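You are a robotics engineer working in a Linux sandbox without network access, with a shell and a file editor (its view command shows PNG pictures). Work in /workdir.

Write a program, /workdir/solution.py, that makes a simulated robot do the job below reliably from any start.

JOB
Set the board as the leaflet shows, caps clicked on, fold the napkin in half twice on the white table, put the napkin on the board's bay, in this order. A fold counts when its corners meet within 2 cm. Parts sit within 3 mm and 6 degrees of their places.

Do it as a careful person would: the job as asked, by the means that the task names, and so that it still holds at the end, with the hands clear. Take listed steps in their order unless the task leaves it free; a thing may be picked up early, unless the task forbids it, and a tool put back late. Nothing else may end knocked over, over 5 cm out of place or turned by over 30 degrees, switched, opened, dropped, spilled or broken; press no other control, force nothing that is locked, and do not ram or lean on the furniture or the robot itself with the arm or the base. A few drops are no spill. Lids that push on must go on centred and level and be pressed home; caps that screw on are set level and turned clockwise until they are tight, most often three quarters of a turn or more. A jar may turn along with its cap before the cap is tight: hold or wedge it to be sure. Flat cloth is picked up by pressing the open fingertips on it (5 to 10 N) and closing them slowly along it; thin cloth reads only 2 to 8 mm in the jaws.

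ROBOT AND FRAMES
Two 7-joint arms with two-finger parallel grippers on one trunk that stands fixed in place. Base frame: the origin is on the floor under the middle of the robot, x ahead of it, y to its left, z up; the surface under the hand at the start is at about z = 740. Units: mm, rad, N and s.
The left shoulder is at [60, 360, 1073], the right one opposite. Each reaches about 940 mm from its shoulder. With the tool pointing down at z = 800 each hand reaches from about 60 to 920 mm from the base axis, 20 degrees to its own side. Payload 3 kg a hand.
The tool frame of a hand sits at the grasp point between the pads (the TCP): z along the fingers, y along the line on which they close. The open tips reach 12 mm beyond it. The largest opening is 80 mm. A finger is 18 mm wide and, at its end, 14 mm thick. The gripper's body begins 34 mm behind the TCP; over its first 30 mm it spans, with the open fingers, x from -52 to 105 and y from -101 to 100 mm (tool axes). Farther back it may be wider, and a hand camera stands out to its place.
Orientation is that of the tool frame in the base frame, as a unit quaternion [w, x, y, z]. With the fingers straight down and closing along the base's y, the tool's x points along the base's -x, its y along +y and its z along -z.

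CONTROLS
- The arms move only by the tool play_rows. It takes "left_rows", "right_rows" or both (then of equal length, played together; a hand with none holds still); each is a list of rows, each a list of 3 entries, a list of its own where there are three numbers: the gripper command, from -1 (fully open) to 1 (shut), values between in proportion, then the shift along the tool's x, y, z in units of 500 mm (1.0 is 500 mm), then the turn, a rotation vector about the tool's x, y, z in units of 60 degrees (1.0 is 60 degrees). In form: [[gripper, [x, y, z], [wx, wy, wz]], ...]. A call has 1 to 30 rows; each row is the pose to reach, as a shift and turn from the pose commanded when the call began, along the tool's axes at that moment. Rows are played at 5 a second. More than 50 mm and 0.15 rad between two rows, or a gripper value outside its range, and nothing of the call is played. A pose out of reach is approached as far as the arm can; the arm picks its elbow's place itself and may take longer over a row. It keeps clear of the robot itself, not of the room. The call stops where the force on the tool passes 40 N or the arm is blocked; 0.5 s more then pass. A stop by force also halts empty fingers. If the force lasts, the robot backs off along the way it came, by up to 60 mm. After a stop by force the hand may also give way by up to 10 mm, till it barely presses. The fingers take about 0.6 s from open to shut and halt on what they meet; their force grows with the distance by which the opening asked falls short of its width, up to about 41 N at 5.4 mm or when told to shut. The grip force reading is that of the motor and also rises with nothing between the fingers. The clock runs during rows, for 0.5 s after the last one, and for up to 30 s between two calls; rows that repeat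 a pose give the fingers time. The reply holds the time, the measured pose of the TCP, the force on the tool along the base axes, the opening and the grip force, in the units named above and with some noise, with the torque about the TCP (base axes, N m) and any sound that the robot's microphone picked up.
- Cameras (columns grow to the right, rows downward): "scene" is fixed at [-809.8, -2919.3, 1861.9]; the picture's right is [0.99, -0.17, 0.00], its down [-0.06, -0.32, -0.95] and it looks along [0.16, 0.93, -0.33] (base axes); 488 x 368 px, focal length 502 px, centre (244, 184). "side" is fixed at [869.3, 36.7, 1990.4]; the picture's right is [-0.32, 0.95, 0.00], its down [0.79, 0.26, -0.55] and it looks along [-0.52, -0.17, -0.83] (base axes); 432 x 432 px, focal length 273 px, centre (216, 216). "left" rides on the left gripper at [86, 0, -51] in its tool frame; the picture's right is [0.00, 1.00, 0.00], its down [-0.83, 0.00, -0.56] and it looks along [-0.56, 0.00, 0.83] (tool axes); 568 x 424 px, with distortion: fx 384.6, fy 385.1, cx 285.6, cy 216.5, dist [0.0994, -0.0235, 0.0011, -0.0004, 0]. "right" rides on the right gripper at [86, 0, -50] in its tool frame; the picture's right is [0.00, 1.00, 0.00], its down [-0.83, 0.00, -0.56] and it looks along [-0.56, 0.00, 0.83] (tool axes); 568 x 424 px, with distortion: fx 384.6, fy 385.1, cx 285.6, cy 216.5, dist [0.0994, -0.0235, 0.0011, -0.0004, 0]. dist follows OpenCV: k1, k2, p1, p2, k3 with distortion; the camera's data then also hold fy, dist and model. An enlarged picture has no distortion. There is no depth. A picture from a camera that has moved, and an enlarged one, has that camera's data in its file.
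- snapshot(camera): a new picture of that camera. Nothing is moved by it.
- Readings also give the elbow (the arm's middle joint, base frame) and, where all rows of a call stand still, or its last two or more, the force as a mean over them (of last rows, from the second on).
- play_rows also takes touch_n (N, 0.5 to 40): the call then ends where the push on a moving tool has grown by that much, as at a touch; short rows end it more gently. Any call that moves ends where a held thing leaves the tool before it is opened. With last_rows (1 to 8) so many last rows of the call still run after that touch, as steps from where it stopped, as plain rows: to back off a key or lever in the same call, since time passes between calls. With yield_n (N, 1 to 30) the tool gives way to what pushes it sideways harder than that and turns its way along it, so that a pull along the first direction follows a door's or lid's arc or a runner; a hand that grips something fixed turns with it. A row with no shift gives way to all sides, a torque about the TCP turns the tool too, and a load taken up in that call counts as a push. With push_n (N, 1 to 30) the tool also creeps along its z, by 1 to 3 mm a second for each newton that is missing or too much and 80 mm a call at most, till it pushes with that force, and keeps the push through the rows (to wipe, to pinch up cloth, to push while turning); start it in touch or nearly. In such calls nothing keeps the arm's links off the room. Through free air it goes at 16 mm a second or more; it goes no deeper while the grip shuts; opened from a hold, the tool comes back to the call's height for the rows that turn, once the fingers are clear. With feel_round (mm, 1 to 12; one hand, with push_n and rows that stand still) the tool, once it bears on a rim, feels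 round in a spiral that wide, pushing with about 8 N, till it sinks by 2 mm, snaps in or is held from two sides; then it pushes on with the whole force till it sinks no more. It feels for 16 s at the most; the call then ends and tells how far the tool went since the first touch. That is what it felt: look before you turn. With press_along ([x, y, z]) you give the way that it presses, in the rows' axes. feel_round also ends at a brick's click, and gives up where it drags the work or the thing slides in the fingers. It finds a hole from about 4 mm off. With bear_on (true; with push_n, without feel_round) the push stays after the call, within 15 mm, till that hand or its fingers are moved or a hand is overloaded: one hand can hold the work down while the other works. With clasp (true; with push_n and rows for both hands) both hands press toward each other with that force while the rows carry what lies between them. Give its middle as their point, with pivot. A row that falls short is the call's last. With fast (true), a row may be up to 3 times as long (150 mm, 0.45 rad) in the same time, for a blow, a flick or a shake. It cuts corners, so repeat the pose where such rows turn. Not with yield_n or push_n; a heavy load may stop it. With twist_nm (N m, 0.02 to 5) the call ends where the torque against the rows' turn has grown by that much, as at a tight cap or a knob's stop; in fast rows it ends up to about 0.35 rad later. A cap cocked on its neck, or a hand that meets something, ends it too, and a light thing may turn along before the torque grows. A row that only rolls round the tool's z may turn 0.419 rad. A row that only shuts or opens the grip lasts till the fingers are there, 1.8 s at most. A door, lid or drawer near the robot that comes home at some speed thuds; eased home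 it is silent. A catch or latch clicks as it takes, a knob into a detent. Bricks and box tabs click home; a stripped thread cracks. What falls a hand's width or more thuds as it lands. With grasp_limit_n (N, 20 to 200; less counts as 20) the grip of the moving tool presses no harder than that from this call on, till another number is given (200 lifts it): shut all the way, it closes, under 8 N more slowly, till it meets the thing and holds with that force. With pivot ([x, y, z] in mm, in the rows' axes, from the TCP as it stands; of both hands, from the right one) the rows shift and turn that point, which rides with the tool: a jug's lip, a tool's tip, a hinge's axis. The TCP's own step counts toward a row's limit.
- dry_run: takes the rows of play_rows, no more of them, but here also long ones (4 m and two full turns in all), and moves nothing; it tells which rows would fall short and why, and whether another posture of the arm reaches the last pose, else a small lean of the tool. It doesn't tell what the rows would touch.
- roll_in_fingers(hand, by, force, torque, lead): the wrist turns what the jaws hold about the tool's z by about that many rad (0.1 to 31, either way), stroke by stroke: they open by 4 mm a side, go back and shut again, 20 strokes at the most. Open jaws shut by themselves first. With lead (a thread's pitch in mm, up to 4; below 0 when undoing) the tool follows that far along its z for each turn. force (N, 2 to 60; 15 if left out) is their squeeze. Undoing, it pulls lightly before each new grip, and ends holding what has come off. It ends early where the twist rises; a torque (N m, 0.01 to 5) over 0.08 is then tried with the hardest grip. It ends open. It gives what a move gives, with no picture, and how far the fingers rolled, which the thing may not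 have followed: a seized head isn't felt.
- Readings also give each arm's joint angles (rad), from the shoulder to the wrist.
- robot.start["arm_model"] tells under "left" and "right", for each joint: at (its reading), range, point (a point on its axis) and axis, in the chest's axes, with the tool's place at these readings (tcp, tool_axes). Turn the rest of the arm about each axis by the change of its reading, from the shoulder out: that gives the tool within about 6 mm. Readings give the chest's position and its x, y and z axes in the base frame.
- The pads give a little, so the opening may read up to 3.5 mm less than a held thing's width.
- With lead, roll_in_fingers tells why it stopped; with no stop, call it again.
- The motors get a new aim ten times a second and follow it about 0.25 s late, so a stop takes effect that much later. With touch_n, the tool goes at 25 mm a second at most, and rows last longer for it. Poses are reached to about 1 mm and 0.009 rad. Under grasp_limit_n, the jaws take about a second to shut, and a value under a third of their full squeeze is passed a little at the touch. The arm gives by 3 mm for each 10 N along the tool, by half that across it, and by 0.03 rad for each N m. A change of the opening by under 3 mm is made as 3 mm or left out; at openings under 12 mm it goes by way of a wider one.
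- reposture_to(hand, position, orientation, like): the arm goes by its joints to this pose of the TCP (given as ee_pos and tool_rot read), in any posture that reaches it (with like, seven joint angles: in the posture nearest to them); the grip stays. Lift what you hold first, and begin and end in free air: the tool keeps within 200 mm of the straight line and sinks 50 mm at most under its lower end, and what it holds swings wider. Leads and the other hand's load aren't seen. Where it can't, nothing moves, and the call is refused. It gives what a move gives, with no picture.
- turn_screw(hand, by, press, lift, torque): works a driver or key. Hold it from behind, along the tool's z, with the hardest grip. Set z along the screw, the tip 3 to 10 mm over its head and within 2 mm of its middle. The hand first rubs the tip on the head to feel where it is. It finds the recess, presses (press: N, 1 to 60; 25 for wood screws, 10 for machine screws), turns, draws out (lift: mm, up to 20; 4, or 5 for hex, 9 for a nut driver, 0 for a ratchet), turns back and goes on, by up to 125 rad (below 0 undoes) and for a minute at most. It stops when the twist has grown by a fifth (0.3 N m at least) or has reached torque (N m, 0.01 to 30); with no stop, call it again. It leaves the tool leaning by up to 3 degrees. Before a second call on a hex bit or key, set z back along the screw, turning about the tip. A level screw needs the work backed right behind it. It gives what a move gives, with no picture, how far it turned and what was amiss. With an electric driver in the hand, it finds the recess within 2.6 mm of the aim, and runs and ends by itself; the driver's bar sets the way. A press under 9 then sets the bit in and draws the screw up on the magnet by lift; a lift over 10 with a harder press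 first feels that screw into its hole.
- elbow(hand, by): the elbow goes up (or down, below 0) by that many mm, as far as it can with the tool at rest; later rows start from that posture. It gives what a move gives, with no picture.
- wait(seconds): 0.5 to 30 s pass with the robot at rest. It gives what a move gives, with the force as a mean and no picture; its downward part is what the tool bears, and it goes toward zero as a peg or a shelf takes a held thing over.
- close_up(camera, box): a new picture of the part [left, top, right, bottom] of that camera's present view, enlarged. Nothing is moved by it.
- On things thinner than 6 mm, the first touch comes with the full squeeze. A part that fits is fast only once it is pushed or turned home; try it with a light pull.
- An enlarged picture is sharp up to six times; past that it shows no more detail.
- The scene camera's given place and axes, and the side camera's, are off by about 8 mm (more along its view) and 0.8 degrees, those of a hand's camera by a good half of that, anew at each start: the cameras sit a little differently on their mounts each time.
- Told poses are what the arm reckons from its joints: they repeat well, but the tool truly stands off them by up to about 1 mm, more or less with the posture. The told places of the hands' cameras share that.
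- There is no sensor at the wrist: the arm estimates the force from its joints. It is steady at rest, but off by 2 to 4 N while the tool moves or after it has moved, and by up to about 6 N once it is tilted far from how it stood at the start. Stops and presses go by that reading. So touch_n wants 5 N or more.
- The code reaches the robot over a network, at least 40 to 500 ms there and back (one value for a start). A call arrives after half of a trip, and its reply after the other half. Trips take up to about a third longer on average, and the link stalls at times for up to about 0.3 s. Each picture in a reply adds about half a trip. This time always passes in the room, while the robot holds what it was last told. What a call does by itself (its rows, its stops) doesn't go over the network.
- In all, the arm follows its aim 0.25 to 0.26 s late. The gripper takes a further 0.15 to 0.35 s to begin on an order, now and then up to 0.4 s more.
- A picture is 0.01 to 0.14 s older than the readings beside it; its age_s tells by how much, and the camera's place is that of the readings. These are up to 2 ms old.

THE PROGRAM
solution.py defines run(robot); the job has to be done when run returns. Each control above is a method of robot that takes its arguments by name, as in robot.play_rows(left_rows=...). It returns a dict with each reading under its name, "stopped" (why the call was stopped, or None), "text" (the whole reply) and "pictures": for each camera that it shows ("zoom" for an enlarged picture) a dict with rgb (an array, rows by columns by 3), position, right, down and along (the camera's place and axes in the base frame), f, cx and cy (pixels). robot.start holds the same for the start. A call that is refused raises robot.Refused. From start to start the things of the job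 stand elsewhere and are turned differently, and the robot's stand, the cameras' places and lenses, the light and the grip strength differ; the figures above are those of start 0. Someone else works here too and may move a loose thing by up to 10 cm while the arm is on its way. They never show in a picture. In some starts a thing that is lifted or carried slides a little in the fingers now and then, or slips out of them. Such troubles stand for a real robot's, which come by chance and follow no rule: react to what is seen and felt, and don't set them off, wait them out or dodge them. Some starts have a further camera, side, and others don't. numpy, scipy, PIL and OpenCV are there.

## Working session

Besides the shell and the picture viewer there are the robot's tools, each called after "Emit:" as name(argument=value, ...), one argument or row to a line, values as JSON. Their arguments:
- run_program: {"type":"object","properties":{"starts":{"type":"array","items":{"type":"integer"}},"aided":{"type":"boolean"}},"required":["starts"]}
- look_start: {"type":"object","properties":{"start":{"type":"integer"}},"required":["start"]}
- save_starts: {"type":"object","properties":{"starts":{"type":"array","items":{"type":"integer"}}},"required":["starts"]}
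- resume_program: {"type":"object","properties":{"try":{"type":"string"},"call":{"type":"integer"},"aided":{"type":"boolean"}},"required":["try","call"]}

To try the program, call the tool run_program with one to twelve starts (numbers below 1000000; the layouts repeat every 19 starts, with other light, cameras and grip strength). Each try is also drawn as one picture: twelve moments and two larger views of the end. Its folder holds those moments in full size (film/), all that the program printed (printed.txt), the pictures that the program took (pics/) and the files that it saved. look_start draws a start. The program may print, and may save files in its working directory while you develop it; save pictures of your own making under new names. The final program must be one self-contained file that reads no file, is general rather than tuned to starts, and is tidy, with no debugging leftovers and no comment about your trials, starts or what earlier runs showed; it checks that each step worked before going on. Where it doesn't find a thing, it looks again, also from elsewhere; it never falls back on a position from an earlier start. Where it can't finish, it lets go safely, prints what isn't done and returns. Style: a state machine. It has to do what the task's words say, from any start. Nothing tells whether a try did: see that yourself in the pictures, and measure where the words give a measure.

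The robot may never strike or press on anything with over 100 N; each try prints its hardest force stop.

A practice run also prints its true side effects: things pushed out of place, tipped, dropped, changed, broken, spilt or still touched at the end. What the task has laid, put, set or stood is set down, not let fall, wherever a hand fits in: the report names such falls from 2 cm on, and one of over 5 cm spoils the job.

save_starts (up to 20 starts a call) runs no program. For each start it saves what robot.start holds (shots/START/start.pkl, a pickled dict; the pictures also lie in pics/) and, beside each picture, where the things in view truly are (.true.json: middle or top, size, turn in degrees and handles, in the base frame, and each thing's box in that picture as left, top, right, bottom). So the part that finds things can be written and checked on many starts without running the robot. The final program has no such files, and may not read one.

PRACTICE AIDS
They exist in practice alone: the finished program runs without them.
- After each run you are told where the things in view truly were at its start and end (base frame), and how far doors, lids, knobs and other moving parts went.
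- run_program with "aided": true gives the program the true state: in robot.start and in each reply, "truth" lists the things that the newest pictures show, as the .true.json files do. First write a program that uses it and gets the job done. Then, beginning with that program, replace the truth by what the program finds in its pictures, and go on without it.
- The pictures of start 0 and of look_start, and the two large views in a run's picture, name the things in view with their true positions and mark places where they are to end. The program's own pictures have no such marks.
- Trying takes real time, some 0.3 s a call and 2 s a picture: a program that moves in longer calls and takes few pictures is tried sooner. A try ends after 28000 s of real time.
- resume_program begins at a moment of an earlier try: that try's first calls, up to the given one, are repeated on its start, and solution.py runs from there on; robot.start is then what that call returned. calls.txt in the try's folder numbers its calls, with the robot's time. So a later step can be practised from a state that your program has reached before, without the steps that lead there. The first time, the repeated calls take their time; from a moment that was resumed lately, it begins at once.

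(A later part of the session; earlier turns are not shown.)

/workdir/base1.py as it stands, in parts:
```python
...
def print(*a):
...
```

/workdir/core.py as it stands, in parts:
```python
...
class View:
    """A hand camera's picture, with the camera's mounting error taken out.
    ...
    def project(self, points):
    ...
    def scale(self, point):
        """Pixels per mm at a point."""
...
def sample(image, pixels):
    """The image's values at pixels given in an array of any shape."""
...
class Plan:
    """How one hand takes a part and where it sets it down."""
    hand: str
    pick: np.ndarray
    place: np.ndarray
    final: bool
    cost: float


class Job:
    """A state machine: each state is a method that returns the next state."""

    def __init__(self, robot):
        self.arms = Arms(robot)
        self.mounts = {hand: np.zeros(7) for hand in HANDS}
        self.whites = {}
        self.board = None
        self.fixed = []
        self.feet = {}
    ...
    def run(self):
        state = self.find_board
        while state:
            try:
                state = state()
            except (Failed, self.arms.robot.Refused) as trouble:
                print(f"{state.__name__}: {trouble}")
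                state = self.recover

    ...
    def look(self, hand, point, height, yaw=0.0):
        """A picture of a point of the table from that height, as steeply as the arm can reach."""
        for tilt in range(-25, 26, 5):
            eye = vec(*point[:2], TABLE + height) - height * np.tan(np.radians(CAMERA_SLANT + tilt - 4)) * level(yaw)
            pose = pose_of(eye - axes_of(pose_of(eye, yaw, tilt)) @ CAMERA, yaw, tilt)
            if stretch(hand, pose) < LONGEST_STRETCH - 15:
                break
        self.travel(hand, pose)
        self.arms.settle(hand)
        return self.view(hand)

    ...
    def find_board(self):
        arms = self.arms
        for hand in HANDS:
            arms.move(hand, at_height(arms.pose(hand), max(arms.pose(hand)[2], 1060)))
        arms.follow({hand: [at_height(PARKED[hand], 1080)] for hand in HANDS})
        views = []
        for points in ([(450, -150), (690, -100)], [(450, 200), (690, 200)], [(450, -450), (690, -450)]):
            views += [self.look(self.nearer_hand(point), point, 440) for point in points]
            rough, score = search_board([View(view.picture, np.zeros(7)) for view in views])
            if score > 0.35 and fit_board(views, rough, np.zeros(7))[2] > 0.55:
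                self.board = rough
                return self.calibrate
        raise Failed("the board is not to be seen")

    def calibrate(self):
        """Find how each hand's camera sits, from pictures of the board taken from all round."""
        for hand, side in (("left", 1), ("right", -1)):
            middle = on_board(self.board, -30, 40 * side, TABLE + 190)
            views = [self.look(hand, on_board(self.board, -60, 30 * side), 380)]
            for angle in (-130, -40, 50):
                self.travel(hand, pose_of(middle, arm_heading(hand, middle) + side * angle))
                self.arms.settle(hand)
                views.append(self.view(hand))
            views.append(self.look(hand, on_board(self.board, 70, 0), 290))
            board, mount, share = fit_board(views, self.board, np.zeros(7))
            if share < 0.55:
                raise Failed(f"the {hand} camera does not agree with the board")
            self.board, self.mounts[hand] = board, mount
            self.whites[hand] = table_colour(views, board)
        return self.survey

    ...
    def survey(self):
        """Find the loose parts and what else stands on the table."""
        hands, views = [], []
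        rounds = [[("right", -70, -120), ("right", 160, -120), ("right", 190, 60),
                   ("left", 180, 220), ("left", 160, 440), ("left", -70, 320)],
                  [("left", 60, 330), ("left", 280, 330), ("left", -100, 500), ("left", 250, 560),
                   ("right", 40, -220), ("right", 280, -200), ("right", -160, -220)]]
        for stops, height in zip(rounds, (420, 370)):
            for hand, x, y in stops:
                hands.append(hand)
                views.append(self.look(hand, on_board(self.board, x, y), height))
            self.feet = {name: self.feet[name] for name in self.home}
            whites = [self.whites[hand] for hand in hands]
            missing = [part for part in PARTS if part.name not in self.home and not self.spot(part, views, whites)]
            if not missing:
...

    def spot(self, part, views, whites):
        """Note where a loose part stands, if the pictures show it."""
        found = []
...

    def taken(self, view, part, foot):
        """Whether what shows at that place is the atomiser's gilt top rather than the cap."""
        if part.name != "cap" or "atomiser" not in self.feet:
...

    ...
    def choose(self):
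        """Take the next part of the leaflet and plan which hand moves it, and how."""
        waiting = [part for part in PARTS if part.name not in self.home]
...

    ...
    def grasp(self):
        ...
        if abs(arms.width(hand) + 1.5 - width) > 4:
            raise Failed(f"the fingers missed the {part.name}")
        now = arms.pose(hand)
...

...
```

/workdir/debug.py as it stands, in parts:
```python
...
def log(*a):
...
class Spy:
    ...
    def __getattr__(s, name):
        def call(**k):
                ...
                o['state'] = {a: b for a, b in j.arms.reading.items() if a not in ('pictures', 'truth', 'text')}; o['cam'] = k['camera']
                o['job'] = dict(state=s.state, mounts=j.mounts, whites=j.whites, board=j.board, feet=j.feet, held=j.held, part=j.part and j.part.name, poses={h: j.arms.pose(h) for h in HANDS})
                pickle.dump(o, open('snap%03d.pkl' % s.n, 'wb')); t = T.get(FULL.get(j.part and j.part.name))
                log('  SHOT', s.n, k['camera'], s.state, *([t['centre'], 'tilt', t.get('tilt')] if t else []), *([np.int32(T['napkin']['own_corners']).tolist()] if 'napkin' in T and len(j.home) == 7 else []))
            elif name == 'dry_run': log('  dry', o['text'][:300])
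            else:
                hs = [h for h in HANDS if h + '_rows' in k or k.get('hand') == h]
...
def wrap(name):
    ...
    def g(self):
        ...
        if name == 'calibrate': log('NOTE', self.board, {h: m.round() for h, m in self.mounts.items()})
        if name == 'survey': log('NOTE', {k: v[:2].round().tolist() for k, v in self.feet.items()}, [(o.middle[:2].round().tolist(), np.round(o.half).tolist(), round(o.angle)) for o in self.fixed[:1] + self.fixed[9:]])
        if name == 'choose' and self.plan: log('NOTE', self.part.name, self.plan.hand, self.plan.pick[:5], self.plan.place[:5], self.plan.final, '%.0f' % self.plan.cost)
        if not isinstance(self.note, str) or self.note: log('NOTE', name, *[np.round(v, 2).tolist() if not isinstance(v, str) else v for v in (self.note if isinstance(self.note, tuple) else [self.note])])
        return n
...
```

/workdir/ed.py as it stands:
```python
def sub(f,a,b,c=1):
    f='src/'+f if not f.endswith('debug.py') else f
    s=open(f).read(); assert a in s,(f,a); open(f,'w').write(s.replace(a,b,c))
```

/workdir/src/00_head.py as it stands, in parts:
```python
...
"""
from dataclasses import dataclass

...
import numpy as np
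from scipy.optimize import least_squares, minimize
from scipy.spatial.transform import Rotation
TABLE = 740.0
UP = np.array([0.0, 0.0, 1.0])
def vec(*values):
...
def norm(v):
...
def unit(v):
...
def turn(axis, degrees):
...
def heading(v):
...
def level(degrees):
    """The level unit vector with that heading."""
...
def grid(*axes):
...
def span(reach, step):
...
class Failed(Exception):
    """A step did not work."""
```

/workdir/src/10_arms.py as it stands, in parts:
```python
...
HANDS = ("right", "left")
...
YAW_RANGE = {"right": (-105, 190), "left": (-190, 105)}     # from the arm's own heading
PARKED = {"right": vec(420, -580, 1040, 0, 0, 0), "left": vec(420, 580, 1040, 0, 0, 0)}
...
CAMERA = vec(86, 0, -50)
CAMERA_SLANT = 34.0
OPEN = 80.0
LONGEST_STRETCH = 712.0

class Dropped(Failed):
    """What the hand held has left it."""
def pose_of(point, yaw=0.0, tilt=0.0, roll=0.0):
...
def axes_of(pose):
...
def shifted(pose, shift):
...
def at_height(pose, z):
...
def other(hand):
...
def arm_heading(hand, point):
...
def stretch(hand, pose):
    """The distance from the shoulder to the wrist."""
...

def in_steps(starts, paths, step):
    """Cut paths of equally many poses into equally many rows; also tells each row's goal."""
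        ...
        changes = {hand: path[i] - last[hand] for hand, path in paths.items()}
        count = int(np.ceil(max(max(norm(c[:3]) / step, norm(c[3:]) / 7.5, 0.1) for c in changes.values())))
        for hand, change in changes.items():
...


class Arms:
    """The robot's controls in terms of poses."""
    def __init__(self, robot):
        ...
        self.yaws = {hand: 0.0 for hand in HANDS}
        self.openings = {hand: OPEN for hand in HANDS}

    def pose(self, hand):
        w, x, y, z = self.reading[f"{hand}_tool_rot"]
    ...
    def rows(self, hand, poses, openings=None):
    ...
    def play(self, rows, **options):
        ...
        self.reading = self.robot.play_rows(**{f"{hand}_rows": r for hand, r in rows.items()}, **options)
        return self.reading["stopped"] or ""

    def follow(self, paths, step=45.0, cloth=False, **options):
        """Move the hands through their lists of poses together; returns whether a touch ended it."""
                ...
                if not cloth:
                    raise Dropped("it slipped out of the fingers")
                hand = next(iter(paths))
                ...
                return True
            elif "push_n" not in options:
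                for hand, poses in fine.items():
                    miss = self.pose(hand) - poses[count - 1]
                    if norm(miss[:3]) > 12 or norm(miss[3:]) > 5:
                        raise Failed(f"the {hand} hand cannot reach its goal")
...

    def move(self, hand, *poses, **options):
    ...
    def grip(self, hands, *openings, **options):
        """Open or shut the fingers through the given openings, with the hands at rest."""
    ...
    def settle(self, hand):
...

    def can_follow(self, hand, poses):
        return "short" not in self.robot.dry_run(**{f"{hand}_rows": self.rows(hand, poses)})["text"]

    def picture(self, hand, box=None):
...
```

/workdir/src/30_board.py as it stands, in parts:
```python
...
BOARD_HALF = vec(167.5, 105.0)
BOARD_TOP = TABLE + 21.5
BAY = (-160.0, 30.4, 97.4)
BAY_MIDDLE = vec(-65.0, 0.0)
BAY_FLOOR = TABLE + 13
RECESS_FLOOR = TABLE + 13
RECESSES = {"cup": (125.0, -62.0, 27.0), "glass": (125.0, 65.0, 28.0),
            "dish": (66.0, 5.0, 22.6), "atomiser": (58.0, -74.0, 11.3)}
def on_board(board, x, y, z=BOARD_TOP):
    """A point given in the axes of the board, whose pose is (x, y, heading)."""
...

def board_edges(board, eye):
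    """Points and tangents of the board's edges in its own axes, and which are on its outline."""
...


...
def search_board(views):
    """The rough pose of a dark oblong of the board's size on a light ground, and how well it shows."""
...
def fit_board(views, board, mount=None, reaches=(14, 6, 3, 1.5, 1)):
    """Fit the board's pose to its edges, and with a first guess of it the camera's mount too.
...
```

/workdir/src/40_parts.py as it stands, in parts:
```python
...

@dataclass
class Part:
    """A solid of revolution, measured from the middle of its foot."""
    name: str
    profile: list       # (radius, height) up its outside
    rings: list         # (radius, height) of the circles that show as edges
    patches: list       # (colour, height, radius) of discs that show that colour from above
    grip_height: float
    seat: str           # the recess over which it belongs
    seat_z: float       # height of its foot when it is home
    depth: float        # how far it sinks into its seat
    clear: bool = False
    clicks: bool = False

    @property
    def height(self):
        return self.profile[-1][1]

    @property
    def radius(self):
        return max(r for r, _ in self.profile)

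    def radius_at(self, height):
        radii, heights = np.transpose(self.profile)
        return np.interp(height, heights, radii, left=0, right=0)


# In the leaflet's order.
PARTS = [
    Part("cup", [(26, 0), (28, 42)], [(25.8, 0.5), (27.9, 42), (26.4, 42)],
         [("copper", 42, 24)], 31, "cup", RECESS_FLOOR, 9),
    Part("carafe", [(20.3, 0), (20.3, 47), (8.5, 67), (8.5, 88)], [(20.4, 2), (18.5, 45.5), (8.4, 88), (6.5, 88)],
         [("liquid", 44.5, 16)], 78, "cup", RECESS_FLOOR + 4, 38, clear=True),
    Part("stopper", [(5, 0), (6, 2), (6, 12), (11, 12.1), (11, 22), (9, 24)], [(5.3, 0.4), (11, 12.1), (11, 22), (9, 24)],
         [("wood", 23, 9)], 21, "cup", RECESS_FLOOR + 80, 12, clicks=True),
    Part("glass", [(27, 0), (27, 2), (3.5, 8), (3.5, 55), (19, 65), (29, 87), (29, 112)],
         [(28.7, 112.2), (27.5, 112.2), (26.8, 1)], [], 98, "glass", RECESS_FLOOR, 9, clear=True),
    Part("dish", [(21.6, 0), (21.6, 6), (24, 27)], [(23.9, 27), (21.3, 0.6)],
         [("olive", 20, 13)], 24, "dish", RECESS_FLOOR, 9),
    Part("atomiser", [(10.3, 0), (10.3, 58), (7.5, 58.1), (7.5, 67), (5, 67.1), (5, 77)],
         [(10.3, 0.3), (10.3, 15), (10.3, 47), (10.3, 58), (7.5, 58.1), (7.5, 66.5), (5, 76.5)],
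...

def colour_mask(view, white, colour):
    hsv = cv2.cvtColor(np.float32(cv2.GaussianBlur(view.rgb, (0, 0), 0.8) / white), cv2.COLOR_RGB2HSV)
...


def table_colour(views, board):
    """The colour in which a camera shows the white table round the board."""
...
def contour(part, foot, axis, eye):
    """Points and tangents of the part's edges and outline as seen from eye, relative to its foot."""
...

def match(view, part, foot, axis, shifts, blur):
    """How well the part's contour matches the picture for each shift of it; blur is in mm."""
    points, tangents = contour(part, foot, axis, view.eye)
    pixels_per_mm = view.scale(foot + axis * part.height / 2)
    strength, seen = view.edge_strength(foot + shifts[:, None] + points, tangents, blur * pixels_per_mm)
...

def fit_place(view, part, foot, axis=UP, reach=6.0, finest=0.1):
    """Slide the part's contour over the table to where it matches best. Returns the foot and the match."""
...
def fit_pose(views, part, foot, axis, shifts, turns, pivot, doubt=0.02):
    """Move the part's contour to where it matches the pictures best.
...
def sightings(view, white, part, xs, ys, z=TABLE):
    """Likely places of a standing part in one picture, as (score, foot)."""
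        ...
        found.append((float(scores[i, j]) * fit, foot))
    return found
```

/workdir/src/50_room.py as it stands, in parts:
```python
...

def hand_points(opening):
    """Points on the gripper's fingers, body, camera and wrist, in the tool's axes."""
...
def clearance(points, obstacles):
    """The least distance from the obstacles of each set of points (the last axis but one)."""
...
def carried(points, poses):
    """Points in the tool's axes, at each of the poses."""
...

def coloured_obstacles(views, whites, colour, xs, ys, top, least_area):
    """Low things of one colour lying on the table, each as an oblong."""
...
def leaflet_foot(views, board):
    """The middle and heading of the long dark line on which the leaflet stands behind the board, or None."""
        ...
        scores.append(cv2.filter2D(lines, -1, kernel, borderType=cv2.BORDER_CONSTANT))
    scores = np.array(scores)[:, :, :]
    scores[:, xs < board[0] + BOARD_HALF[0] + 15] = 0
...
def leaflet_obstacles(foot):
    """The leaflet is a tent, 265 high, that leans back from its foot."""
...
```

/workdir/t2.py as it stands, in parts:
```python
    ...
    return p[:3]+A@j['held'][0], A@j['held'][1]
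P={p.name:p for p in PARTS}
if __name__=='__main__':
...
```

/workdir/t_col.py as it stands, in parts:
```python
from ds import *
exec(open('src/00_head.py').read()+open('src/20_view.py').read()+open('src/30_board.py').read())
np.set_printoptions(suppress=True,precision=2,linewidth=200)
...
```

```bash
cd /workdir; cp -r src /tmp/src_v1; python - <<'E'
from ed import sub
sub('00_head.py','import least_squares, minimize','import least_squares')
sub('10_arms.py','LONGEST_STRETCH = 712.0','STRETCH = (215.0, 712.0)')
sub('10_arms.py','def in_steps(starts, paths, step):','def in_steps(starts, paths, step, swing=7.5):')
sub('10_arms.py','norm(c[3:]) / 7.5','norm(c[3:]) / swing')
sub('10_arms.py','''        self.openings = {hand: OPEN for hand in HANDS}
''','''        self.openings = {hand: OPEN for hand in HANDS}
        self.clicks = 0
''')
sub('10_arms.py','''        return self.reading["stopped"] or ""
''','''        self.clicks += any(sound in str(self.reading.get("heard")) for sound in ("snap", "click"))
        return self.reading["stopped"] or ""
''')
sub('10_arms.py','''            elif "push_n" not in options:
''','''            elif "out of reach" in self.reading["text"]:
''')
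sub('10_arms.py','if norm(miss[:3]) > 12 or norm(miss[3:]) > 5:','if norm(miss[:3]) > 8 or norm(miss[3:]) > 5:')
sub('10_arms.py','''    def can_follow(self, hand, poses):
        return "short" not in self.robot.dry_run(**{f"{hand}_rows": self.rows(hand, poses)})["text"]
''','''    def shift(self, hand, shift, **options):
        return self.move(hand, shifted(self.pose(hand), shift), **options)

    def can_follow(self, hand, poses):
        coarse = in_steps({hand: self.pose(hand)}, {hand: poses}, 400, 80)[0][hand]
        try:
            return "short" not in self.robot.dry_run(**{f"{hand}_rows": self.rows(hand, coarse)})["text"]
        except self.robot.Refused:
            return False
''')
sub('30_board.py','''def board_edges(board, eye):''','''def in_board_axes(board, points):
    return (points[..., :2] - board[:2]) @ turn("z", board[2])[:2, :2]


def ground(board, points):
    """The height of the table or the board under the points."""
    x, y = np.moveaxis(in_board_axes(board, points), -1, 0)
    sunk = (x > BAY[0]) & (x < BAY[1]) & (abs(y) < BAY[2])
    on_it = (abs(x) < BOARD_HALF[0]) & (abs(y) < BOARD_HALF[1])
    return np.where(sunk, BAY_FLOOR, np.where(on_it, BOARD_TOP, TABLE))


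def board_edges(board, eye):''')
sub('40_parts.py','''    seat: str           # the recess over which it belongs
    seat_z: float       # height of its foot when it is home
    depth: float        # how far it sinks into its seat
    clear: bool = False
    clicks: bool = False
''','''    host: str = ""      # the part that takes it, if not a recess of the board
    seat_z: float = RECESS_FLOOR        # height of its foot when it is home
    depth: float = 8.5                  # how far it sinks into its seat
    click_force: float = 0.0
    clear: bool = False
''')
s=open('src/40_parts.py').read()
a=s.index("# In the leaflet's order."); b=s.index('def colour_mask')
s=s[:a]+'''@dataclass
class Place:
    """Where a part's foot is, and which way its top points."""
    foot: np.ndarray
    axis: np.ndarray

    def point(self, height):
        return self.foot + height * self.axis

    @property
    def upright(self):
        return self.axis[2] > 0.99


# In the leaflet's order.
PARTS = {part.name: part for part in [
    Part("cup", [(26, 0), (28, 42)], [(25.3, 0.5), (27.9, 42), (26.4, 42)], [("copper", 42, 24)], 30),
    Part("carafe", [(20.3, 0), (20.3, 47), (8.5, 67), (8.5, 88)], [(20.4, 2), (18.5, 45.5), (8.4, 88), (6.5, 88)],
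         [("liquid", 44.5, 16)], 78, host="cup", seat_z=RECESS_FLOOR + 4, depth=38, clear=True),
    Part("stopper", [(5, 0), (6, 2), (6, 12), (11, 12.1), (11, 22), (9, 24)],
         [(5.3, 0.4), (11, 12.1), (11, 22), (9, 24)], [("wood", 23, 9)], 20,
         host="carafe", seat_z=RECESS_FLOOR + 81, depth=12, click_force=26),
    Part("glass", [(27, 0), (27, 2), (3.5, 8), (3.5, 55), (19, 65), (29, 87), (29, 112)],
         [(28.7, 112.2), (27.5, 112.2), (26.8, 1)], [], 98, clear=True),
    Part("dish", [(21.6, 0), (21.6, 6), (24, 27)], [(23.9, 27), (20.6, 0.6)], [("olive", 20, 13)], 25),
    Part("atomiser", [(10.3, 0), (10.3, 58), (7.5, 58.1), (7.5, 67), (5, 67.1), (5, 77)],
         [(10.3, 0.3), (10.3, 15), (10.3, 47), (10.3, 58), (7.5, 58.1), (7.5, 66.5), (5, 76.5)],
         [("gold", 70, 4), ("green", 54, 10)], 49),
    Part("cap", [(10.4, 0), (10.4, 23), (9.4, 24)], [(10.4, 0.3), (10.4, 23), (9.4, 24)], [("gold", 22, 9)], 19,
         host="atomiser", seat_z=RECESS_FLOOR + 58, depth=19, click_force=15),
]}


'''+s[b:]
s=s.replace('''def match(view, part, foot, axis, shifts, blur):
    """How well the part's contour matches the picture for each shift of it; blur is in mm."""
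    points, tangents = contour(part, foot, axis, view.eye)
''','''def match(view, part, foot, axis, shifts, blur, most=400):
    """How well the part's contour matches the picture for each shift of it; blur is in mm."""
    points, tangents = (a[::1 + len(a) // most] for a in contour(part, foot, axis, view.eye))
''')
s=s.replace('''    return found


''','''    return found


def resting_places(part):
    """The ways in which a part can rest with its middle over the origin."""
    places = [Place(0 * UP, UP), Place(part.height * UP, -UP)]
    return places + [Place(part.radius * UP - part.height / 2 * level(a), level(a)) for a in range(0, 360, 15)]


def tint(views, white, part, middles):
    """How much of the part's own colours the pictures show at these points (0 to 1)."""
    if not part.patches:
        return np.ones(len(middles))
    shares = []
    for view in views:
        mask = np.max([colour_mask(view, white, colour) for colour, _, _ in part.patches], 0)
        size = 1 + int(0.7 * max(part.radius, part.height / 2) * view.scale(middles.mean(0)))
        shares.append(sample(cv2.blur(mask, (2 * size, 2 * size)), view.project(middles)))
    return np.minimum(5 * np.min(shares, 0), 1)


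def scan(views, white, part, board, near, reach):
    """Likely places of a part that may stand or lie anywhere near a point, as (match, place), best first."""
    step = max(2.5, part.radius / 5)
    spots = vec(*near[:2], 0) + grid(span(reach, step), span(reach, step), [0])
    spots[:, 2] = ground(board, spots)
    tints = tint(views, white, part, spots + min(part.radius, part.height / 2) * UP)
    spots, tints = spots[tints > 0.3], tints[tints > 0.3]
    rough = []
    for tile in np.unique(spots[:, :2] // 70, axis=0):
        inside = (spots[:, :2] // 70 == tile).all(1)
        middle = spots[inside].mean(0)
        for rest in resting_places(part):
            scores = tints[inside] * np.mean([match(view, part, middle + rest.foot, rest.axis, spots[inside] - middle,
                                                    0.55 * step, 48) for view in views], 0)
            rough.append((scores.max(), Place(spots[inside][scores.argmax()] + rest.foot, rest.axis)))
    rough.sort(key=lambda guess: -guess[0])
    tried, found = [], []
    for _, place in rough:
        middle = place.point(part.height / 2)
        if len(tried) < 14 and not any(norm(middle - m) < part.radius and place.axis @ a > 0.8 for m, a in tried):
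            tried.append((middle, place.axis))
            turns = np.linalg.svd(place.axis[None])[2][1:] * 8
            foot, axis, score = fit_pose(views, part, place.foot, place.axis, np.eye(3) * 3, turns, middle, 0.004)
            found.append((score, Place(foot, axis)))
    return sorted(found, key=lambda guess: -guess[0])


''')
open('src/40_parts.py','w').write(s)
s=open('src/50_room.py').read()
a=s.index("@dataclass"); b=s.index('def hand_points')
s=s[:a]+'''@dataclass
class Obstacle:
    """An upright oblong with rounded corners; with no size of its own it is a cylinder."""
    middle: np.ndarray
    top: float
    half: tuple = (0.0, 0.0)
    angle: float = 0.0
    radius: float = 0.0
    caution: float = 1.0    # the share of the usual margin that is kept from it

    def beside(self, points):
        local = abs((points[..., :2] - self.middle[:2]) @ turn("z", self.angle)[:2, :2]) - self.half
        return norm(np.maximum(local, 0)) + np.minimum(local.max(-1), 0) - self.radius

    def distance(self, points):
        return np.maximum(self.beside(points), points[..., 2] - self.top) / self.caution

    def lift(self, points, margin):
        """How far each point must rise to pass it."""
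        margin = margin * self.caution
        return np.where(self.beside(points) < margin, self.top + margin - points[..., 2], -np.inf)


def board_obstacles(board):
    blocks = [(0, 0, BAY_FLOOR, BOARD_HALF), (99, 0, BOARD_TOP, (68.5, 105)), (-164, 0, BOARD_TOP, (4, 105)),
              (0, 101, BOARD_TOP, (167, 4)), (0, -101, BOARD_TOP, (167, 4))]
    return [Obstacle(on_board(board, x, y), top, half, board[2], caution=0.5) for x, y, top, half in blocks]


def part_obstacles(part, place):
    """Cylinders that hold a part; if it stands, one for each stretch of it that is wider than all above."""
    if not place.upright:
        points = [place.point(height) for height in np.linspace(0, part.height, 5)]
        return [Obstacle(point, point[2] + part.radius, radius=part.radius) for point in points]
    found, widest = [], 0.0
    for (r0, _), (r1, top) in reversed(list(zip(part.profile, part.profile[1:]))):
        if max(r0, r1) > widest:
            widest = max(r0, r1)
            found.append(Obstacle(place.foot, place.foot[2] + top, radius=widest))
    return found


'''+s[b:]
s=s.replace('np.array(scores)[:, :, :]','np.array(scores)')
s=s.replace('''def coloured_obstacles(''','''def route(hand, start, goal, points, obstacles, slope):
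    """Poses that take the hand over the obstacles as low as is safe, climbing no steeper than slope."""
    routes = []
    for back in (0, 60, 130):
        corners = [shifted(pose, (-back, 0, 0)) for pose in (start, goal)] if back else []
        poses = np.array([start] + in_steps({hand: start}, {hand: corners + [goal]}, 19)[0][hand])
        placed = carried(points, poses)
        least = poses[:, 2] + np.max([obstacle.lift(placed, 24).max(-1) for obstacle in obstacles], 0)
        least[[0, -1]] = np.maximum(least[[0, -1]], (start[2], goal[2]))
        way = np.r_[0, np.cumsum(norm(np.diff(poses[:, :2], axis=0)))]
        poses[:, 2] = (least - slope * abs(way[:, None] - way)).max(1)
        stretches = [stretch(hand, pose) for pose in poses]
        strain = max(0, max(stretches) - STRETCH[1], STRETCH[0] - min(stretches))
        routes.append((poses[:, 2].max() + 0.6 * back + 20 * strain, poses))
    poses = min(routes, key=lambda way: way[0])[1]
    bends = [i for i in range(1, len(poses) - 1) if norm(poses[i - 1] - 2 * poses[i] + poses[i + 1]) > 0.5]
    return [poses[0], *poses[bends], poses[-1], goal]


def coloured_obstacles(''')
open('src/50_room.py','w').write(s)
E
cat > src/70_job.py <<'E'
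# ---------------------------------------------------------------- the job

@dataclass
class Plan:
    """How one hand takes a part and where it sets it down."""
    hand: str
    pick: np.ndarray
    put: np.ndarray
    goal: Place
    final: bool
    cost: float


def tilt_for(held, axis, yaw):
    """The tilt of the hand at which what it holds has that axis."""
    return (np.degrees(np.arctan2(-held.axis[0], -held.axis[2]) - np.arctan2(axis @ level(yaw), axis[2])) + 180) % 360 - 180


def in_tool_axes(place, pose):
    return Place((place.foot - pose[:3]) @ axes_of(pose), place.axis @ axes_of(pose))


def in_base_axes(held, pose):
    return Place(pose[:3] + axes_of(pose) @ held.foot, axes_of(pose) @ held.axis)


def pose_for(held, goal, yaw):
    """The pose of the hand that brings what it holds to the goal."""
    pose = pose_of(goal.foot, yaw, tilt_for(held, goal.axis, yaw))
    return shifted(pose, -axes_of(pose) @ held.foot)


class Job:
    """A state machine: each state is a method that returns the next state."""

    def __init__(self, robot):
        self.arms = Arms(robot)
        self.mounts = {hand: np.zeros(7) for hand in HANDS}
        self.whites = {}
        self.board = None
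        self.fixed = []
        self.places = {}        # where each part is known to be
        self.lost = {}          # where each missing part was last
        self.home = []
        self.part = None
        self.plan = None
        self.held = None        # the place of the part in the tool's axes
        self.tries = Counter()

    def run(self):
        state = self.find_board
        while state:
            try:
                state = state()
            except (Failed, self.arms.robot.Refused) as trouble:
                print(f"{state.__name__}: {trouble}")
                state = self.recover

    # ------------------------------------------------------------ moving about

    def obstacles(self, without=None):
        found = [Obstacle(vec(0, 0), TABLE, radius=5000, caution=0.5)] + self.fixed
        if self.board is not None:
            found += board_obstacles(self.board)
        for name, place in self.places.items():
            if name != without:
                found += part_obstacles(PARTS[name], place)
        return found + [Obstacle(point, BOARD_TOP + PARTS[name].height, radius=130)
                        for name, point in self.lost.items() if name != without]

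    def park(self, hand):
        if norm(self.arms.pose(hand)[:2] - PARKED[hand][:2]) > 30:
            self.arms.move(hand, *route(hand, self.arms.pose(hand), PARKED[hand], hand_points(OPEN), self.obstacles(), 0))

    def travel(self, hand, goal):
        """Take the empty hand up as far as need be, across, and down to the goal."""
        self.park(other(hand))
        self.arms.openings[hand] = OPEN
        self.arms.move(hand, *route(hand, self.arms.pose(hand), goal, hand_points(OPEN), self.obstacles(), 0), goal)

    def view(self, hand, box=None):
        return View(self.arms.picture(hand, box), self.mounts[hand])

    def look(self, hand, point, height, yaw=0.0):
        """A picture of a point of the table from that height, as steeply as the arm can reach."""
        poses = []
        for tilt in range(-25, 26, 5):
            eye = vec(*point[:2], TABLE + height) - height * np.tan(np.radians(CAMERA_SLANT + tilt - 4)) * level(yaw)
            poses.append(pose_of(eye - axes_of(pose_of(eye, yaw, tilt)) @ CAMERA, yaw, tilt))
        self.travel(hand, min(poses, key=lambda pose: strain(hand, pose, 30) + pose[4] / 100))
        self.arms.settle(hand)
        return self.view(hand)

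    # ------------------------------------------------------------ getting to know the table

    def find_board(self):
        arms = self.arms
        for hand in HANDS:
            arms.move(hand, at_height(arms.pose(hand), max(arms.pose(hand)[2], 1060)))
        arms.follow({hand: [at_height(PARKED[hand], 1080)] for hand in HANDS})
        pictures = []
        for points in ([(450, -150), (690, -100)], [(450, 200), (690, 200)], [(450, -450), (690, -450)]):
            pictures += [self.look(nearer_hand(point), point, 440).picture for point in points]
            views = [View(picture, np.zeros(7)) for picture in pictures]
            rough, score = search_board(views)
            if score > 0.35 and fit_board(views[-2:], rough, np.zeros(7))[2] > 0.5:
                self.board = rough
                return self.calibrate
        raise Failed("the board is not to be seen")

    def calibrate(self):
        """Find how each hand's camera sits, from pictures of the board taken from all round."""
        for hand, side in (("left", 1), ("right", -1)):
            middle = on_board(self.board, -30, 40 * side, TABLE + 190)
            views = [self.look(hand, on_board(self.board, -60, 30 * side), 380)]
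            for angle in (-130, -40, 50):
                self.travel(hand, pose_of(middle, arm_heading(hand, middle) + side * angle))
                self.arms.settle(hand)
                views.append(self.view(hand))
            views.append(self.look(hand, on_board(self.board, 70, 0), 290))
            board, mount, share = fit_board(views, self.board, np.zeros(7))
            if share < 0.55:
                raise Failed(f"the {hand} camera does not agree with the board")
            self.board, self.mounts[hand] = board, mount
            self.whites[hand] = table_colour(views, board)
        return self.survey

    def search_area(self):
        return self.board[0] + np.arange(-230, 400, 1.5), self.board[1] + np.arange(-300, 640, 1.5)

    def survey(self):
        """Find the loose parts and what else stands on the table."""
        hands, views = [], []
        rounds = [[("right", -70, -120), ("right", 160, -120), ("right", 190, 60),
                   ("left", 180, 220), ("left", 160, 440), ("left", -70, 320)],
                  [("left", 60, 330), ("left", 280, 330), ("left", -100, 500), ("left", 250, 560),
                   ("right", 40, -220), ("right", 280, -200), ("right", -160, -220)]]
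        for stops, height in zip(rounds, (420, 370)):
            for hand, x, y in stops:
                hands.append(hand)
                views.append(self.look(hand, on_board(self.board, x, y), height))
            whites = [self.whites[hand] for hand in hands]
            if all([self.spot(part, views, whites) for part in PARTS.values()]):
                break
        xs, ys = self.search_area()
        foot = leaflet_foot(views, self.board)
        if foot is None:
            farthest = [p.foot[0] + 45 for p in self.places.values() if abs(p.foot[1] - self.board[1] - 25) < 200]
            foot = vec(max([self.board[0] + 200, *farthest]), self.board[1] + 25, 0)
        bottles = Obstacle(on_board(self.board, 0, -800), TABLE + 108, (600, 490), self.board[2])
        self.fixed = leaflet_obstacles(foot) + [bottles]
        self.fixed += coloured_obstacles(views, whites, "green", xs, ys, TABLE + 35, 3000)
        self.fixed += coloured_obstacles(views, whites, "black", xs, ys[ys > self.board[1] + 110], TABLE + 12, 2000)
        return self.choose

    def spot(self, part, views, whites):
        """Note where a loose part stands, if the pictures show it."""
        found = []
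        for view, white in zip(views, whites):
            for score, foot in sightings(view, white, part, *self.search_area()):
                off_board = (abs(in_board_axes(self.board, foot)) > BOARD_HALF + 5).any()
                if score > 0.1 and off_board and not self.taken(view, part, Place(foot, UP)):
                    found.append((score, foot))
        if found:
            self.places[part.name] = Place(max(found, key=lambda sighting: sighting[0])[1], UP)
        return bool(found)

    def taken(self, view, part, place):
        """Whether what shows at that place is the atomiser's gilt top rather than the cap."""
        if part.name != "cap" or "atomiser" not in self.places:
            return False
        top = self.places["atomiser"].point(68)
        return norm(view.project(place.point(part.height / 2)) - view.project(top)) < 16 * view.scale(top)

    def lose(self, part, near):
        self.places.pop(part.name, None)
        self.lost[part.name] = near

    def search(self):
        """Look closely for a missing part, standing or lying: first where it was last, then all over."""
        part = self.part
        spots = [on_board(self.board, x, y) for x in (150, -80) for y in (-170, 40, 250, 460)]
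        if part.name in self.lost:
            last = self.lost[part.name]
            spots = [last] + sorted(spots, key=lambda spot: norm(spot[:2] - last[:2]))
        for near in spots:
            hand = nearer_hand(near)
            views = [self.look(hand, near, 330, arm_heading(hand, near) + angle) for angle in (-35, 35)]
            for score, place in scan(views, self.whites[hand], part, self.board, near, 140):
                others = [p.point(PARTS[name].height / 2) for name, p in self.places.items() if name != part.host]
                free = all(norm(place.point(part.height / 2) - middle) > 20 for middle in others)
                if score > 0.27 and free and not any(self.taken(view, part, place) for view in views):
                    self.note = (score, place.point(part.height / 2), place.axis)
                    self.places[part.name] = self.settled(part, place)
                    self.lost.pop(part.name, None)
                    return self.choose
        raise Failed(f"the {part.name} is nowhere to be seen")

    def settled(self, part, place):
        """The place, put right by the knowledge that a part rests on the table or the board."""
        middle = place.point(part.height / 2)
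        floor = float(ground(self.board, middle))
        if place.axis[2] > 0.99 and abs(place.foot[2] - floor) < 4:
            return Place(vec(*middle[:2], floor), UP)
        if abs(place.axis[2]) < 0.15 and abs(middle[2] - part.radius - floor) < 4:
            axis = level(heading(place.axis))
            return Place(vec(*middle[:2], floor + part.radius) - part.height / 2 * axis, axis)
        return place

    # ------------------------------------------------------------ planning a move

    def seat_of(self, part):
        """Where the part belongs."""
        if not part.host:
            return Place(on_board(self.board, *RECESSES[part.name][:2], part.seat_z), UP)
        foot = self.places[part.host].foot
        if part.name == "carafe":
            foot = (foot + self.seat_of(PARTS[part.host]).foot) / 2
        return Place(vec(*foot[:2], part.seat_z), UP)

    def pick_pose(self, yaw, tilt):
        """The pose in which the fingers hold the part where it is; they close across a leaning one."""
        part, place = self.part, self.places[self.part.name]
        if abs(place.axis[2]) < 0.99:
            yaw += (heading(place.axis) - yaw + 90) % 180 - 90
        point = place.point(part.grip_height if place.axis[2] > -0.9 else part.height / 3)
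        tips = 12 * np.cos(np.radians(tilt)) + 9 * abs(np.sin(np.radians(tilt)))
        return pose_of(vec(*point[:2], max(point[2], ground(self.board, point) + tips + 2.5)), yaw, tilt)

    def ranked(self, hand, poses, opening, obstacles):
        """Of poses to come straight down to, the best few that differ, with their costs."""
        gaps = clearance(carried(hand_points(opening), poses), obstacles)
        costs = np.maximum(0, 16 - gaps) ** 2 / 6
        for i, pose in enumerate(poses):
            costs[i] += abs(pose[3] - arm_heading(hand, pose)) / 15
            costs[i] += max(strain(hand, shifted(pose, z * UP), 30) for z in (0, 100)) / 3
        best = []
        for i in np.argsort(costs):
            if gaps[i] > 2.5 and strain(hand, poses[i], 0) == 0 and all(abs(poses[i][3] - p[3]) > 50 for _, p in best):
                best.append((costs[i], poses[i]))
        return best[:2]

    def goals(self):
        """Where the part may be put, as (place, cost): home, or else in the bay for the next move."""
        part, place = self.part, self.places[self.part.name]
        bay = on_board(self.board, *BAY_MIDDLE, BAY_FLOOR)
        goals = [(self.seat_of(part), 0)]
        if not (place.upright and norm(place.foot[:2] - bay[:2]) < 40):
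            goals.append((Place(bay, UP), 22))
        if not place.upright:
            axis = level((-90, 180, 90, 0)[self.tries["laid"] % 4])
            goals.append((Place(bay + part.radius * UP - part.grip_height * axis, axis), 70))
        return goals

    def plans(self, hand):
        part, place = self.part, self.places[self.part.name]
        width = 2 * part.radius_at(part.grip_height)
        obstacles = self.obstacles(without=part.name)
        for tilt in (0, 7, 14, 21, -10, -20, -30) if place.upright else range(-60, 26, 5):
            yaws = free_yaws(hand, place.foot)
            picks = [self.pick_pose(yaw, tilt) for yaw in (yaws if abs(place.axis[2]) >= 0.99 else yaws[::9])]
            picks = [pick for pick in picks if yaws[0] <= pick[3] <= yaws[-1]]
            for pick_cost, pick in self.ranked(hand, picks, min(OPEN, width + 16), obstacles):
                held = in_tool_axes(place, pick)
                for goal, extra in self.goals():
                    yaws = free_yaws(hand, goal.foot)
                    if not goal.upright:
                        yaws = [yaw for yaw in heading(goal.axis) + span(360, 180) if yaws[0] <= yaw <= yaws[-1]]
                    puts = [put for put in (pose_for(held, goal, yaw) for yaw in yaws) if -72 < put[4] < 56]
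                    for cost, put in self.ranked(hand, puts, width + 10, obstacles) if puts else []:
                        slant = 0.3 * abs(put[4]) if place.upright or not goal.upright else 0.1 * abs(put[4])
                        yield Plan(hand, pick, put, goal, extra == 0, pick_cost + cost + extra + slant)

    def choose(self):
        """Take the next part of the leaflet and plan which hand moves it, and how."""
        waiting = [part for part in PARTS.values() if part.name not in self.home]
        if not waiting:
            return self.find_napkin
        missing = [part for part in waiting if part.name not in self.places]
        self.part = (missing or waiting)[0]
        if missing:
            return self.search
        self.tries[self.part.name] += 1
        plans = sorted((plan for hand in HANDS for plan in self.plans(hand)), key=lambda plan: plan.cost)
        for plan in plans[:25]:
            self.park(other(plan.hand))
            over_pick, over_put = shifted(plan.pick, 80 * UP), shifted(plan.put, (self.part.depth + 30) * UP)
            if self.arms.can_follow(plan.hand, [over_pick, plan.pick, over_pick, over_put, plan.put]):
                self.plan = plan
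                return self.approach
        raise Failed(f"no hand gets at the {self.part.name}")

    # ------------------------------------------------------------ setting the board

    def refresh(self, part, view, reach):
        """Measure a part's place again; returns whether it is still about there."""
        place = self.places[part.name]
        if place.upright:
            foot, score = fit_place(view, part, place.foot, reach=reach)
            axis = UP
        else:
            foot, axis, score = fit_pose([view], part, place.foot, place.axis, np.diag([reach, reach, 1]) / 3,
                                         [6 * UP], place.point(part.height / 2))
        self.note = (foot - place.foot, score)
        if score > 0.24:
            self.places[part.name] = Place(foot, axis)
        return score > 0.24

    def approach(self):
        """Hover over the part and see whether it is still there."""
        part, hand = self.part, self.plan.hand
        place = self.places[part.name]
        top = max(place.foot[2], place.point(part.height)[2])
        self.travel(hand, at_height(self.plan.pick, max(top + 70, self.plan.pick[2] + 85)))
        self.arms.settle(hand)
        if not self.refresh(part, self.view(hand), 9.0):
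            self.lose(part, place.foot)
            raise Failed(f"the {part.name} is not where it was seen")
        return self.grasp

    def grasp(self):
        part, hand, arms = self.part, self.plan.hand, self.arms
        width = 2 * part.radius_at(part.grip_height)
        pick = self.pick_pose(*self.plan.pick[3:5])
        arms.openings[hand] = min(OPEN, width + 16)
        arms.move(hand, shifted(pick, 42 * UP), shifted(pick, 42 * UP), step=25)
        place = self.places[part.name]
        there = self.refresh(part, self.view(hand), 3.0)
        pick = self.pick_pose(*pick[3:5])
        if not there or arms.move(hand, pick, step=5, touch_n=8):
            self.lose(part, place.foot)
            raise Failed(f"the {part.name} is not under the fingers")
        arms.grip(hand, 0, 0, grasp_limit_n=28)
        held = in_tool_axes(self.places.pop(part.name), arms.pose(hand))
        self.held = Place(held.foot * vec(1, 0, 1), unit(held.axis * vec(1, 0, 1)))
        if abs(arms.width(hand) + 1.5 - width) > 5:
            raise Dropped(f"the fingers missed the {part.name}")
        self.tries["seat"] = 0
        return self.carry

    def depth(self):
        return self.part.depth if self.plan.final else 0.0

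    def over_goal(self, height):
        goal = self.seat_of(self.part) if self.plan.final else self.plan.goal
        return shifted(pose_for(self.held, goal, self.plan.put[3]), height * UP)

    def move_held(self, *poses, **options):
        hand = self.plan.hand
        touched = self.arms.move(hand, *poses, **options)
        if self.arms.width(hand) < 2 * self.part.radius_at(self.part.grip_height) - 8:
            raise Dropped("it slipped out of the fingers")
        return touched

    def carry(self):
        """Carry the part low and gently, so that little can happen to it."""
        part, hand, held = self.part, self.plan.hand, self.held
        side = vec(0, 1, 0)
        rim = [np.cos(a) * np.cross(side, held.axis) + np.sin(a) * side for a in np.radians(range(0, 360, 30))]
        ends = [held.point(height) + part.radius * np.array(rim) for height in (0, part.height)]
        bulk = np.concatenate([hand_points(self.arms.width(hand)), *ends])
        way = route(hand, self.arms.pose(hand), self.over_goal(self.depth() + 22), bulk, self.obstacles(), 0.8)
        self.move_held(way[0], step=8)
        self.move_held(*way[1:], way[-1], step=20)
        return self.align

    def align(self):
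        """Over the seat: measure it, and how the part lies in the fingers, in one picture."""
        part, hand = self.part, self.plan.hand
        self.arms.settle(hand)
        view, now = self.view(hand), self.arms.pose(hand)
        board, _, share = fit_board([view], self.board, reaches=(4, 2, 1))
        self.note = (board - self.board, share)
        if share > 0.4:
            self.board = board
        if part.host and self.plan.final:
            note = self.note
            if not self.refresh(PARTS[part.host], view, 3.0):
                self.refresh(PARTS[part.host], view, 8.0)
            self.note = note + self.note
        place = in_base_axes(self.held, now)
        side = axes_of(now)[:, 1]
        ahead = np.cross(side, UP)
        firm = fit_pose([view], part, place.foot, place.axis, [0.25 * ahead, 0.8 * side, 0.3 * UP],
                        [0.15 * side, 0.6 * ahead], now[:3])
        slid = fit_pose([view], part, place.foot, place.axis, [2 * ahead, 0.8 * side, 5 * UP],
                        [4 * side, 0.6 * ahead], now[:3])
        foot, axis, _ = slid if slid[2] > firm[2] + (0.0 if self.tries["seat"] else 0.1) else firm
        self.note += ('firm', (firm[0] - place.foot) @ np.c_[ahead, side, UP], firm[2], 'slid', (slid[0] - place.foot) @ np.c_[ahead, side, UP], np.degrees((slid[1] - place.axis) @ ahead), slid[2])
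        self.held = in_tool_axes(Place(foot, axis), now)
        return self.set_down

    def aim(self, height, offset, **options):
        """Come down in short steps to a height over the goal, evening out the arm's errors; tells of a touch."""
        hand = self.plan.hand
        for above, gain in ((12, 1.0), (6, 0.6), (0, 0.5), (0, 0.5), (0, 0.5)):
            now, goal = self.arms.pose(hand), shifted(self.over_goal(height + above), offset)
            miss = in_base_axes(self.held, goal).foot - in_base_axes(self.held, now).foot
            if norm(miss[:2]) < 0.4 and abs(miss[2]) < 1.5:
                break
            target = goal if gain == 1 else shifted(now, miss * vec(gain, gain, 1))
            if self.move_held(target, target, step=10, **options):
                return True
        return False

    def set_down(self):
        """Lower the part till it touches; if it has not sunk into its seat, lift it and aim again."""
        part, hand, arms = self.part, self.plan.hand, self.arms
        tries, depth = self.tries["seat"], self.depth()
        offset = 1.3 * level(120 * tries) if tries > 1 else 0 * UP
        clicks = arms.clicks
        touched = self.aim(depth + 3, offset)
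        if depth > 25:
            touched = self.aim(4, offset, touch_n=6)
        if not touched:
            now = arms.pose(hand)
            self.move_held(at_height(now, self.over_goal(-3)[2]), step=2, touch_n=5.5)
        short = arms.pose(hand)[2] - self.over_goal(0)[2]
        self.note = (arms.pose(hand) - self.over_goal(0))[:3]
        self.tries["clicked"] = arms.clicks - clicks
        if short < 4 or not self.plan.final:
            return self.release
        self.tries["seat"] += 1
        self.move_held(at_height(arms.pose(hand), self.over_goal(depth + 22)[2]), step=6)
        if self.tries["seat"] < 6:
            return self.align
        raise Failed(f"the {part.name} does not go into its place")

    def let_go(self, hand, rise):
        self.arms.grip(hand, *[min(OPEN, self.arms.width(hand) + 12)] * 2)
        self.held = None
        self.arms.shift(hand, rise * UP, step=10)

    def release(self):
        part, hand = self.part, self.plan.hand
        place = self.plan.goal
        self.places[part.name] = self.seat_of(part) if self.plan.final else place
        self.tries["laid"] += not place.upright
        self.let_go(hand, 42)
        return self.inspect

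    def inspect(self):
        """See that the part has stayed where it was put."""
        part, hand = self.part, self.plan.hand
        meant = self.places[part.name]
        self.arms.openings[hand] = OPEN
        self.arms.shift(hand, 35 * UP)
        self.arms.settle(hand)
        if not self.refresh(part, self.view(hand), 6.0):
            self.lose(part, meant.foot)
            raise Failed(f"the {part.name} did not stay where it was put")
        miss = norm(self.places[part.name].foot - meant.foot)
        if not self.plan.final or miss > (1.5 if part.name == "carafe" and self.tries[part.name] < 3 else 2.8):
            return self.choose
        if part.click_force and not self.tries["clicked"]:
            return self.press
        self.home.append(part.name)
        return self.choose

    def press(self):
        """Press the stopper or the cap with the shut fingers till it clicks."""
        part, hand, arms = self.part, self.plan.hand, self.arms
        tips = self.places[part.name].point(part.height + 12.5)
        poses = [pose_of(tips, yaw) for yaw in free_yaws(hand, tips)]
        options = self.ranked(hand, poses, 0, self.obstacles(without=part.name))
        if not options:
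            raise Failed(f"the {hand} hand cannot press the {part.name}")
        pose, clicks = options[0][1], arms.clicks
        self.travel(hand, shifted(pose, 45 * UP))
        arms.grip(hand, 0, 0)
        arms.move(hand, shifted(pose, 8 * UP), step=10)
        arms.move(hand, shifted(pose, -2 * UP), step=2, touch_n=5.5)
        for force in (part.click_force, part.click_force + 4, 34):
            arms.grip(hand, *[0] * 10, push_n=force)
            if arms.clicks > clicks:
                break
        arms.shift(hand, (0.55 * force + 30) * UP, step=8)
        if arms.clicks == clicks:
            raise Failed(f"the {part.name} did not click")
        self.tries["clicked"] = 1
        return self.inspect

    def find_napkin(self):
        self.look("right", on_board(self.board, 90, 0), 330)
        return None

    def recover(self):
        """After a trouble: let go, rise, and take the job up again where it stands."""
        self.tries["trouble"] += 1
        if self.held is not None:
            hand = self.plan.hand
            self.lose(self.part, in_base_axes(self.held, self.arms.pose(hand)).foot)
            self.arms.grip(hand, OPEN, OPEN)
            self.held = None
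            self.arms.shift(hand, 40 * UP, step=10)
        if self.tries["trouble"] > 6:
            return None
        return self.choose if self.fixed else self.find_board


def run(robot):
    Job(robot).run()
E
python - <<'E'
from ed import sub
sub('00_head.py','from dataclasses','from collections import Counter\nfrom dataclasses')
sub('10_arms.py','''def in_steps(''','''def strain(hand, pose, margin):
    """By how much the arm is stretched or folded too far, with a margin."""
    length = stretch(hand, pose)
    return max(0.0, length + margin - STRETCH[1], STRETCH[0] + margin - length)


def nearer_hand(point):
    return "left" if point[1] > 0 else "right"


def free_yaws(hand, point):
    return arm_heading(hand, point) + np.arange(*YAW_RANGE[hand], 5)


def in_steps(''')
sub('50_room.py','''        stretches = [stretch(hand, pose) for pose in poses]
        strain = max(0, max(stretches) - STRETCH[1], STRETCH[0] - min(stretches))
        routes.append((poses[:, 2].max() + 0.6 * back + 20 * strain, poses))''','''        routes.append((poses[:, 2].max() + 0.6 * back + 20 * max(strain(hand, pose, 0) for pose in poses), poses))''')
sub('debug.py','feet=j.feet, held=j.held','places={k: (v.foot, v.axis) for k, v in j.places.items()}, held=j.held and (j.held.foot, j.held.axis)')
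sub('debug.py',"{k: v[:2].round().tolist() for k, v in self.feet.items()}","{k: np.int32(v.foot[:2].round()).tolist() for k, v in self.places.items()}")
sub('debug.py',"if name == 'choose' and self.plan:","if name == 'choose' and n.__name__ == 'approach':")
sub('debug.py',"self.plan.place[:5]","self.plan.put[:5]")
sub('debug.py',"elif name == 'dry_run': log('  dry', o['text'][:300])","elif name == 'dry_run':\n                if 'every row' not in o['text']: log('  dry', o['text'][:200])")
sub('debug.py',"log('NOTE', name, *[","log('NOTE', name, self.part and self.part.name, *[")
E
sed -i 's/^P={p.name:p for p in PARTS}/P=PARTS/' t2.py; ./build.sh
```

```text
(no output)
```

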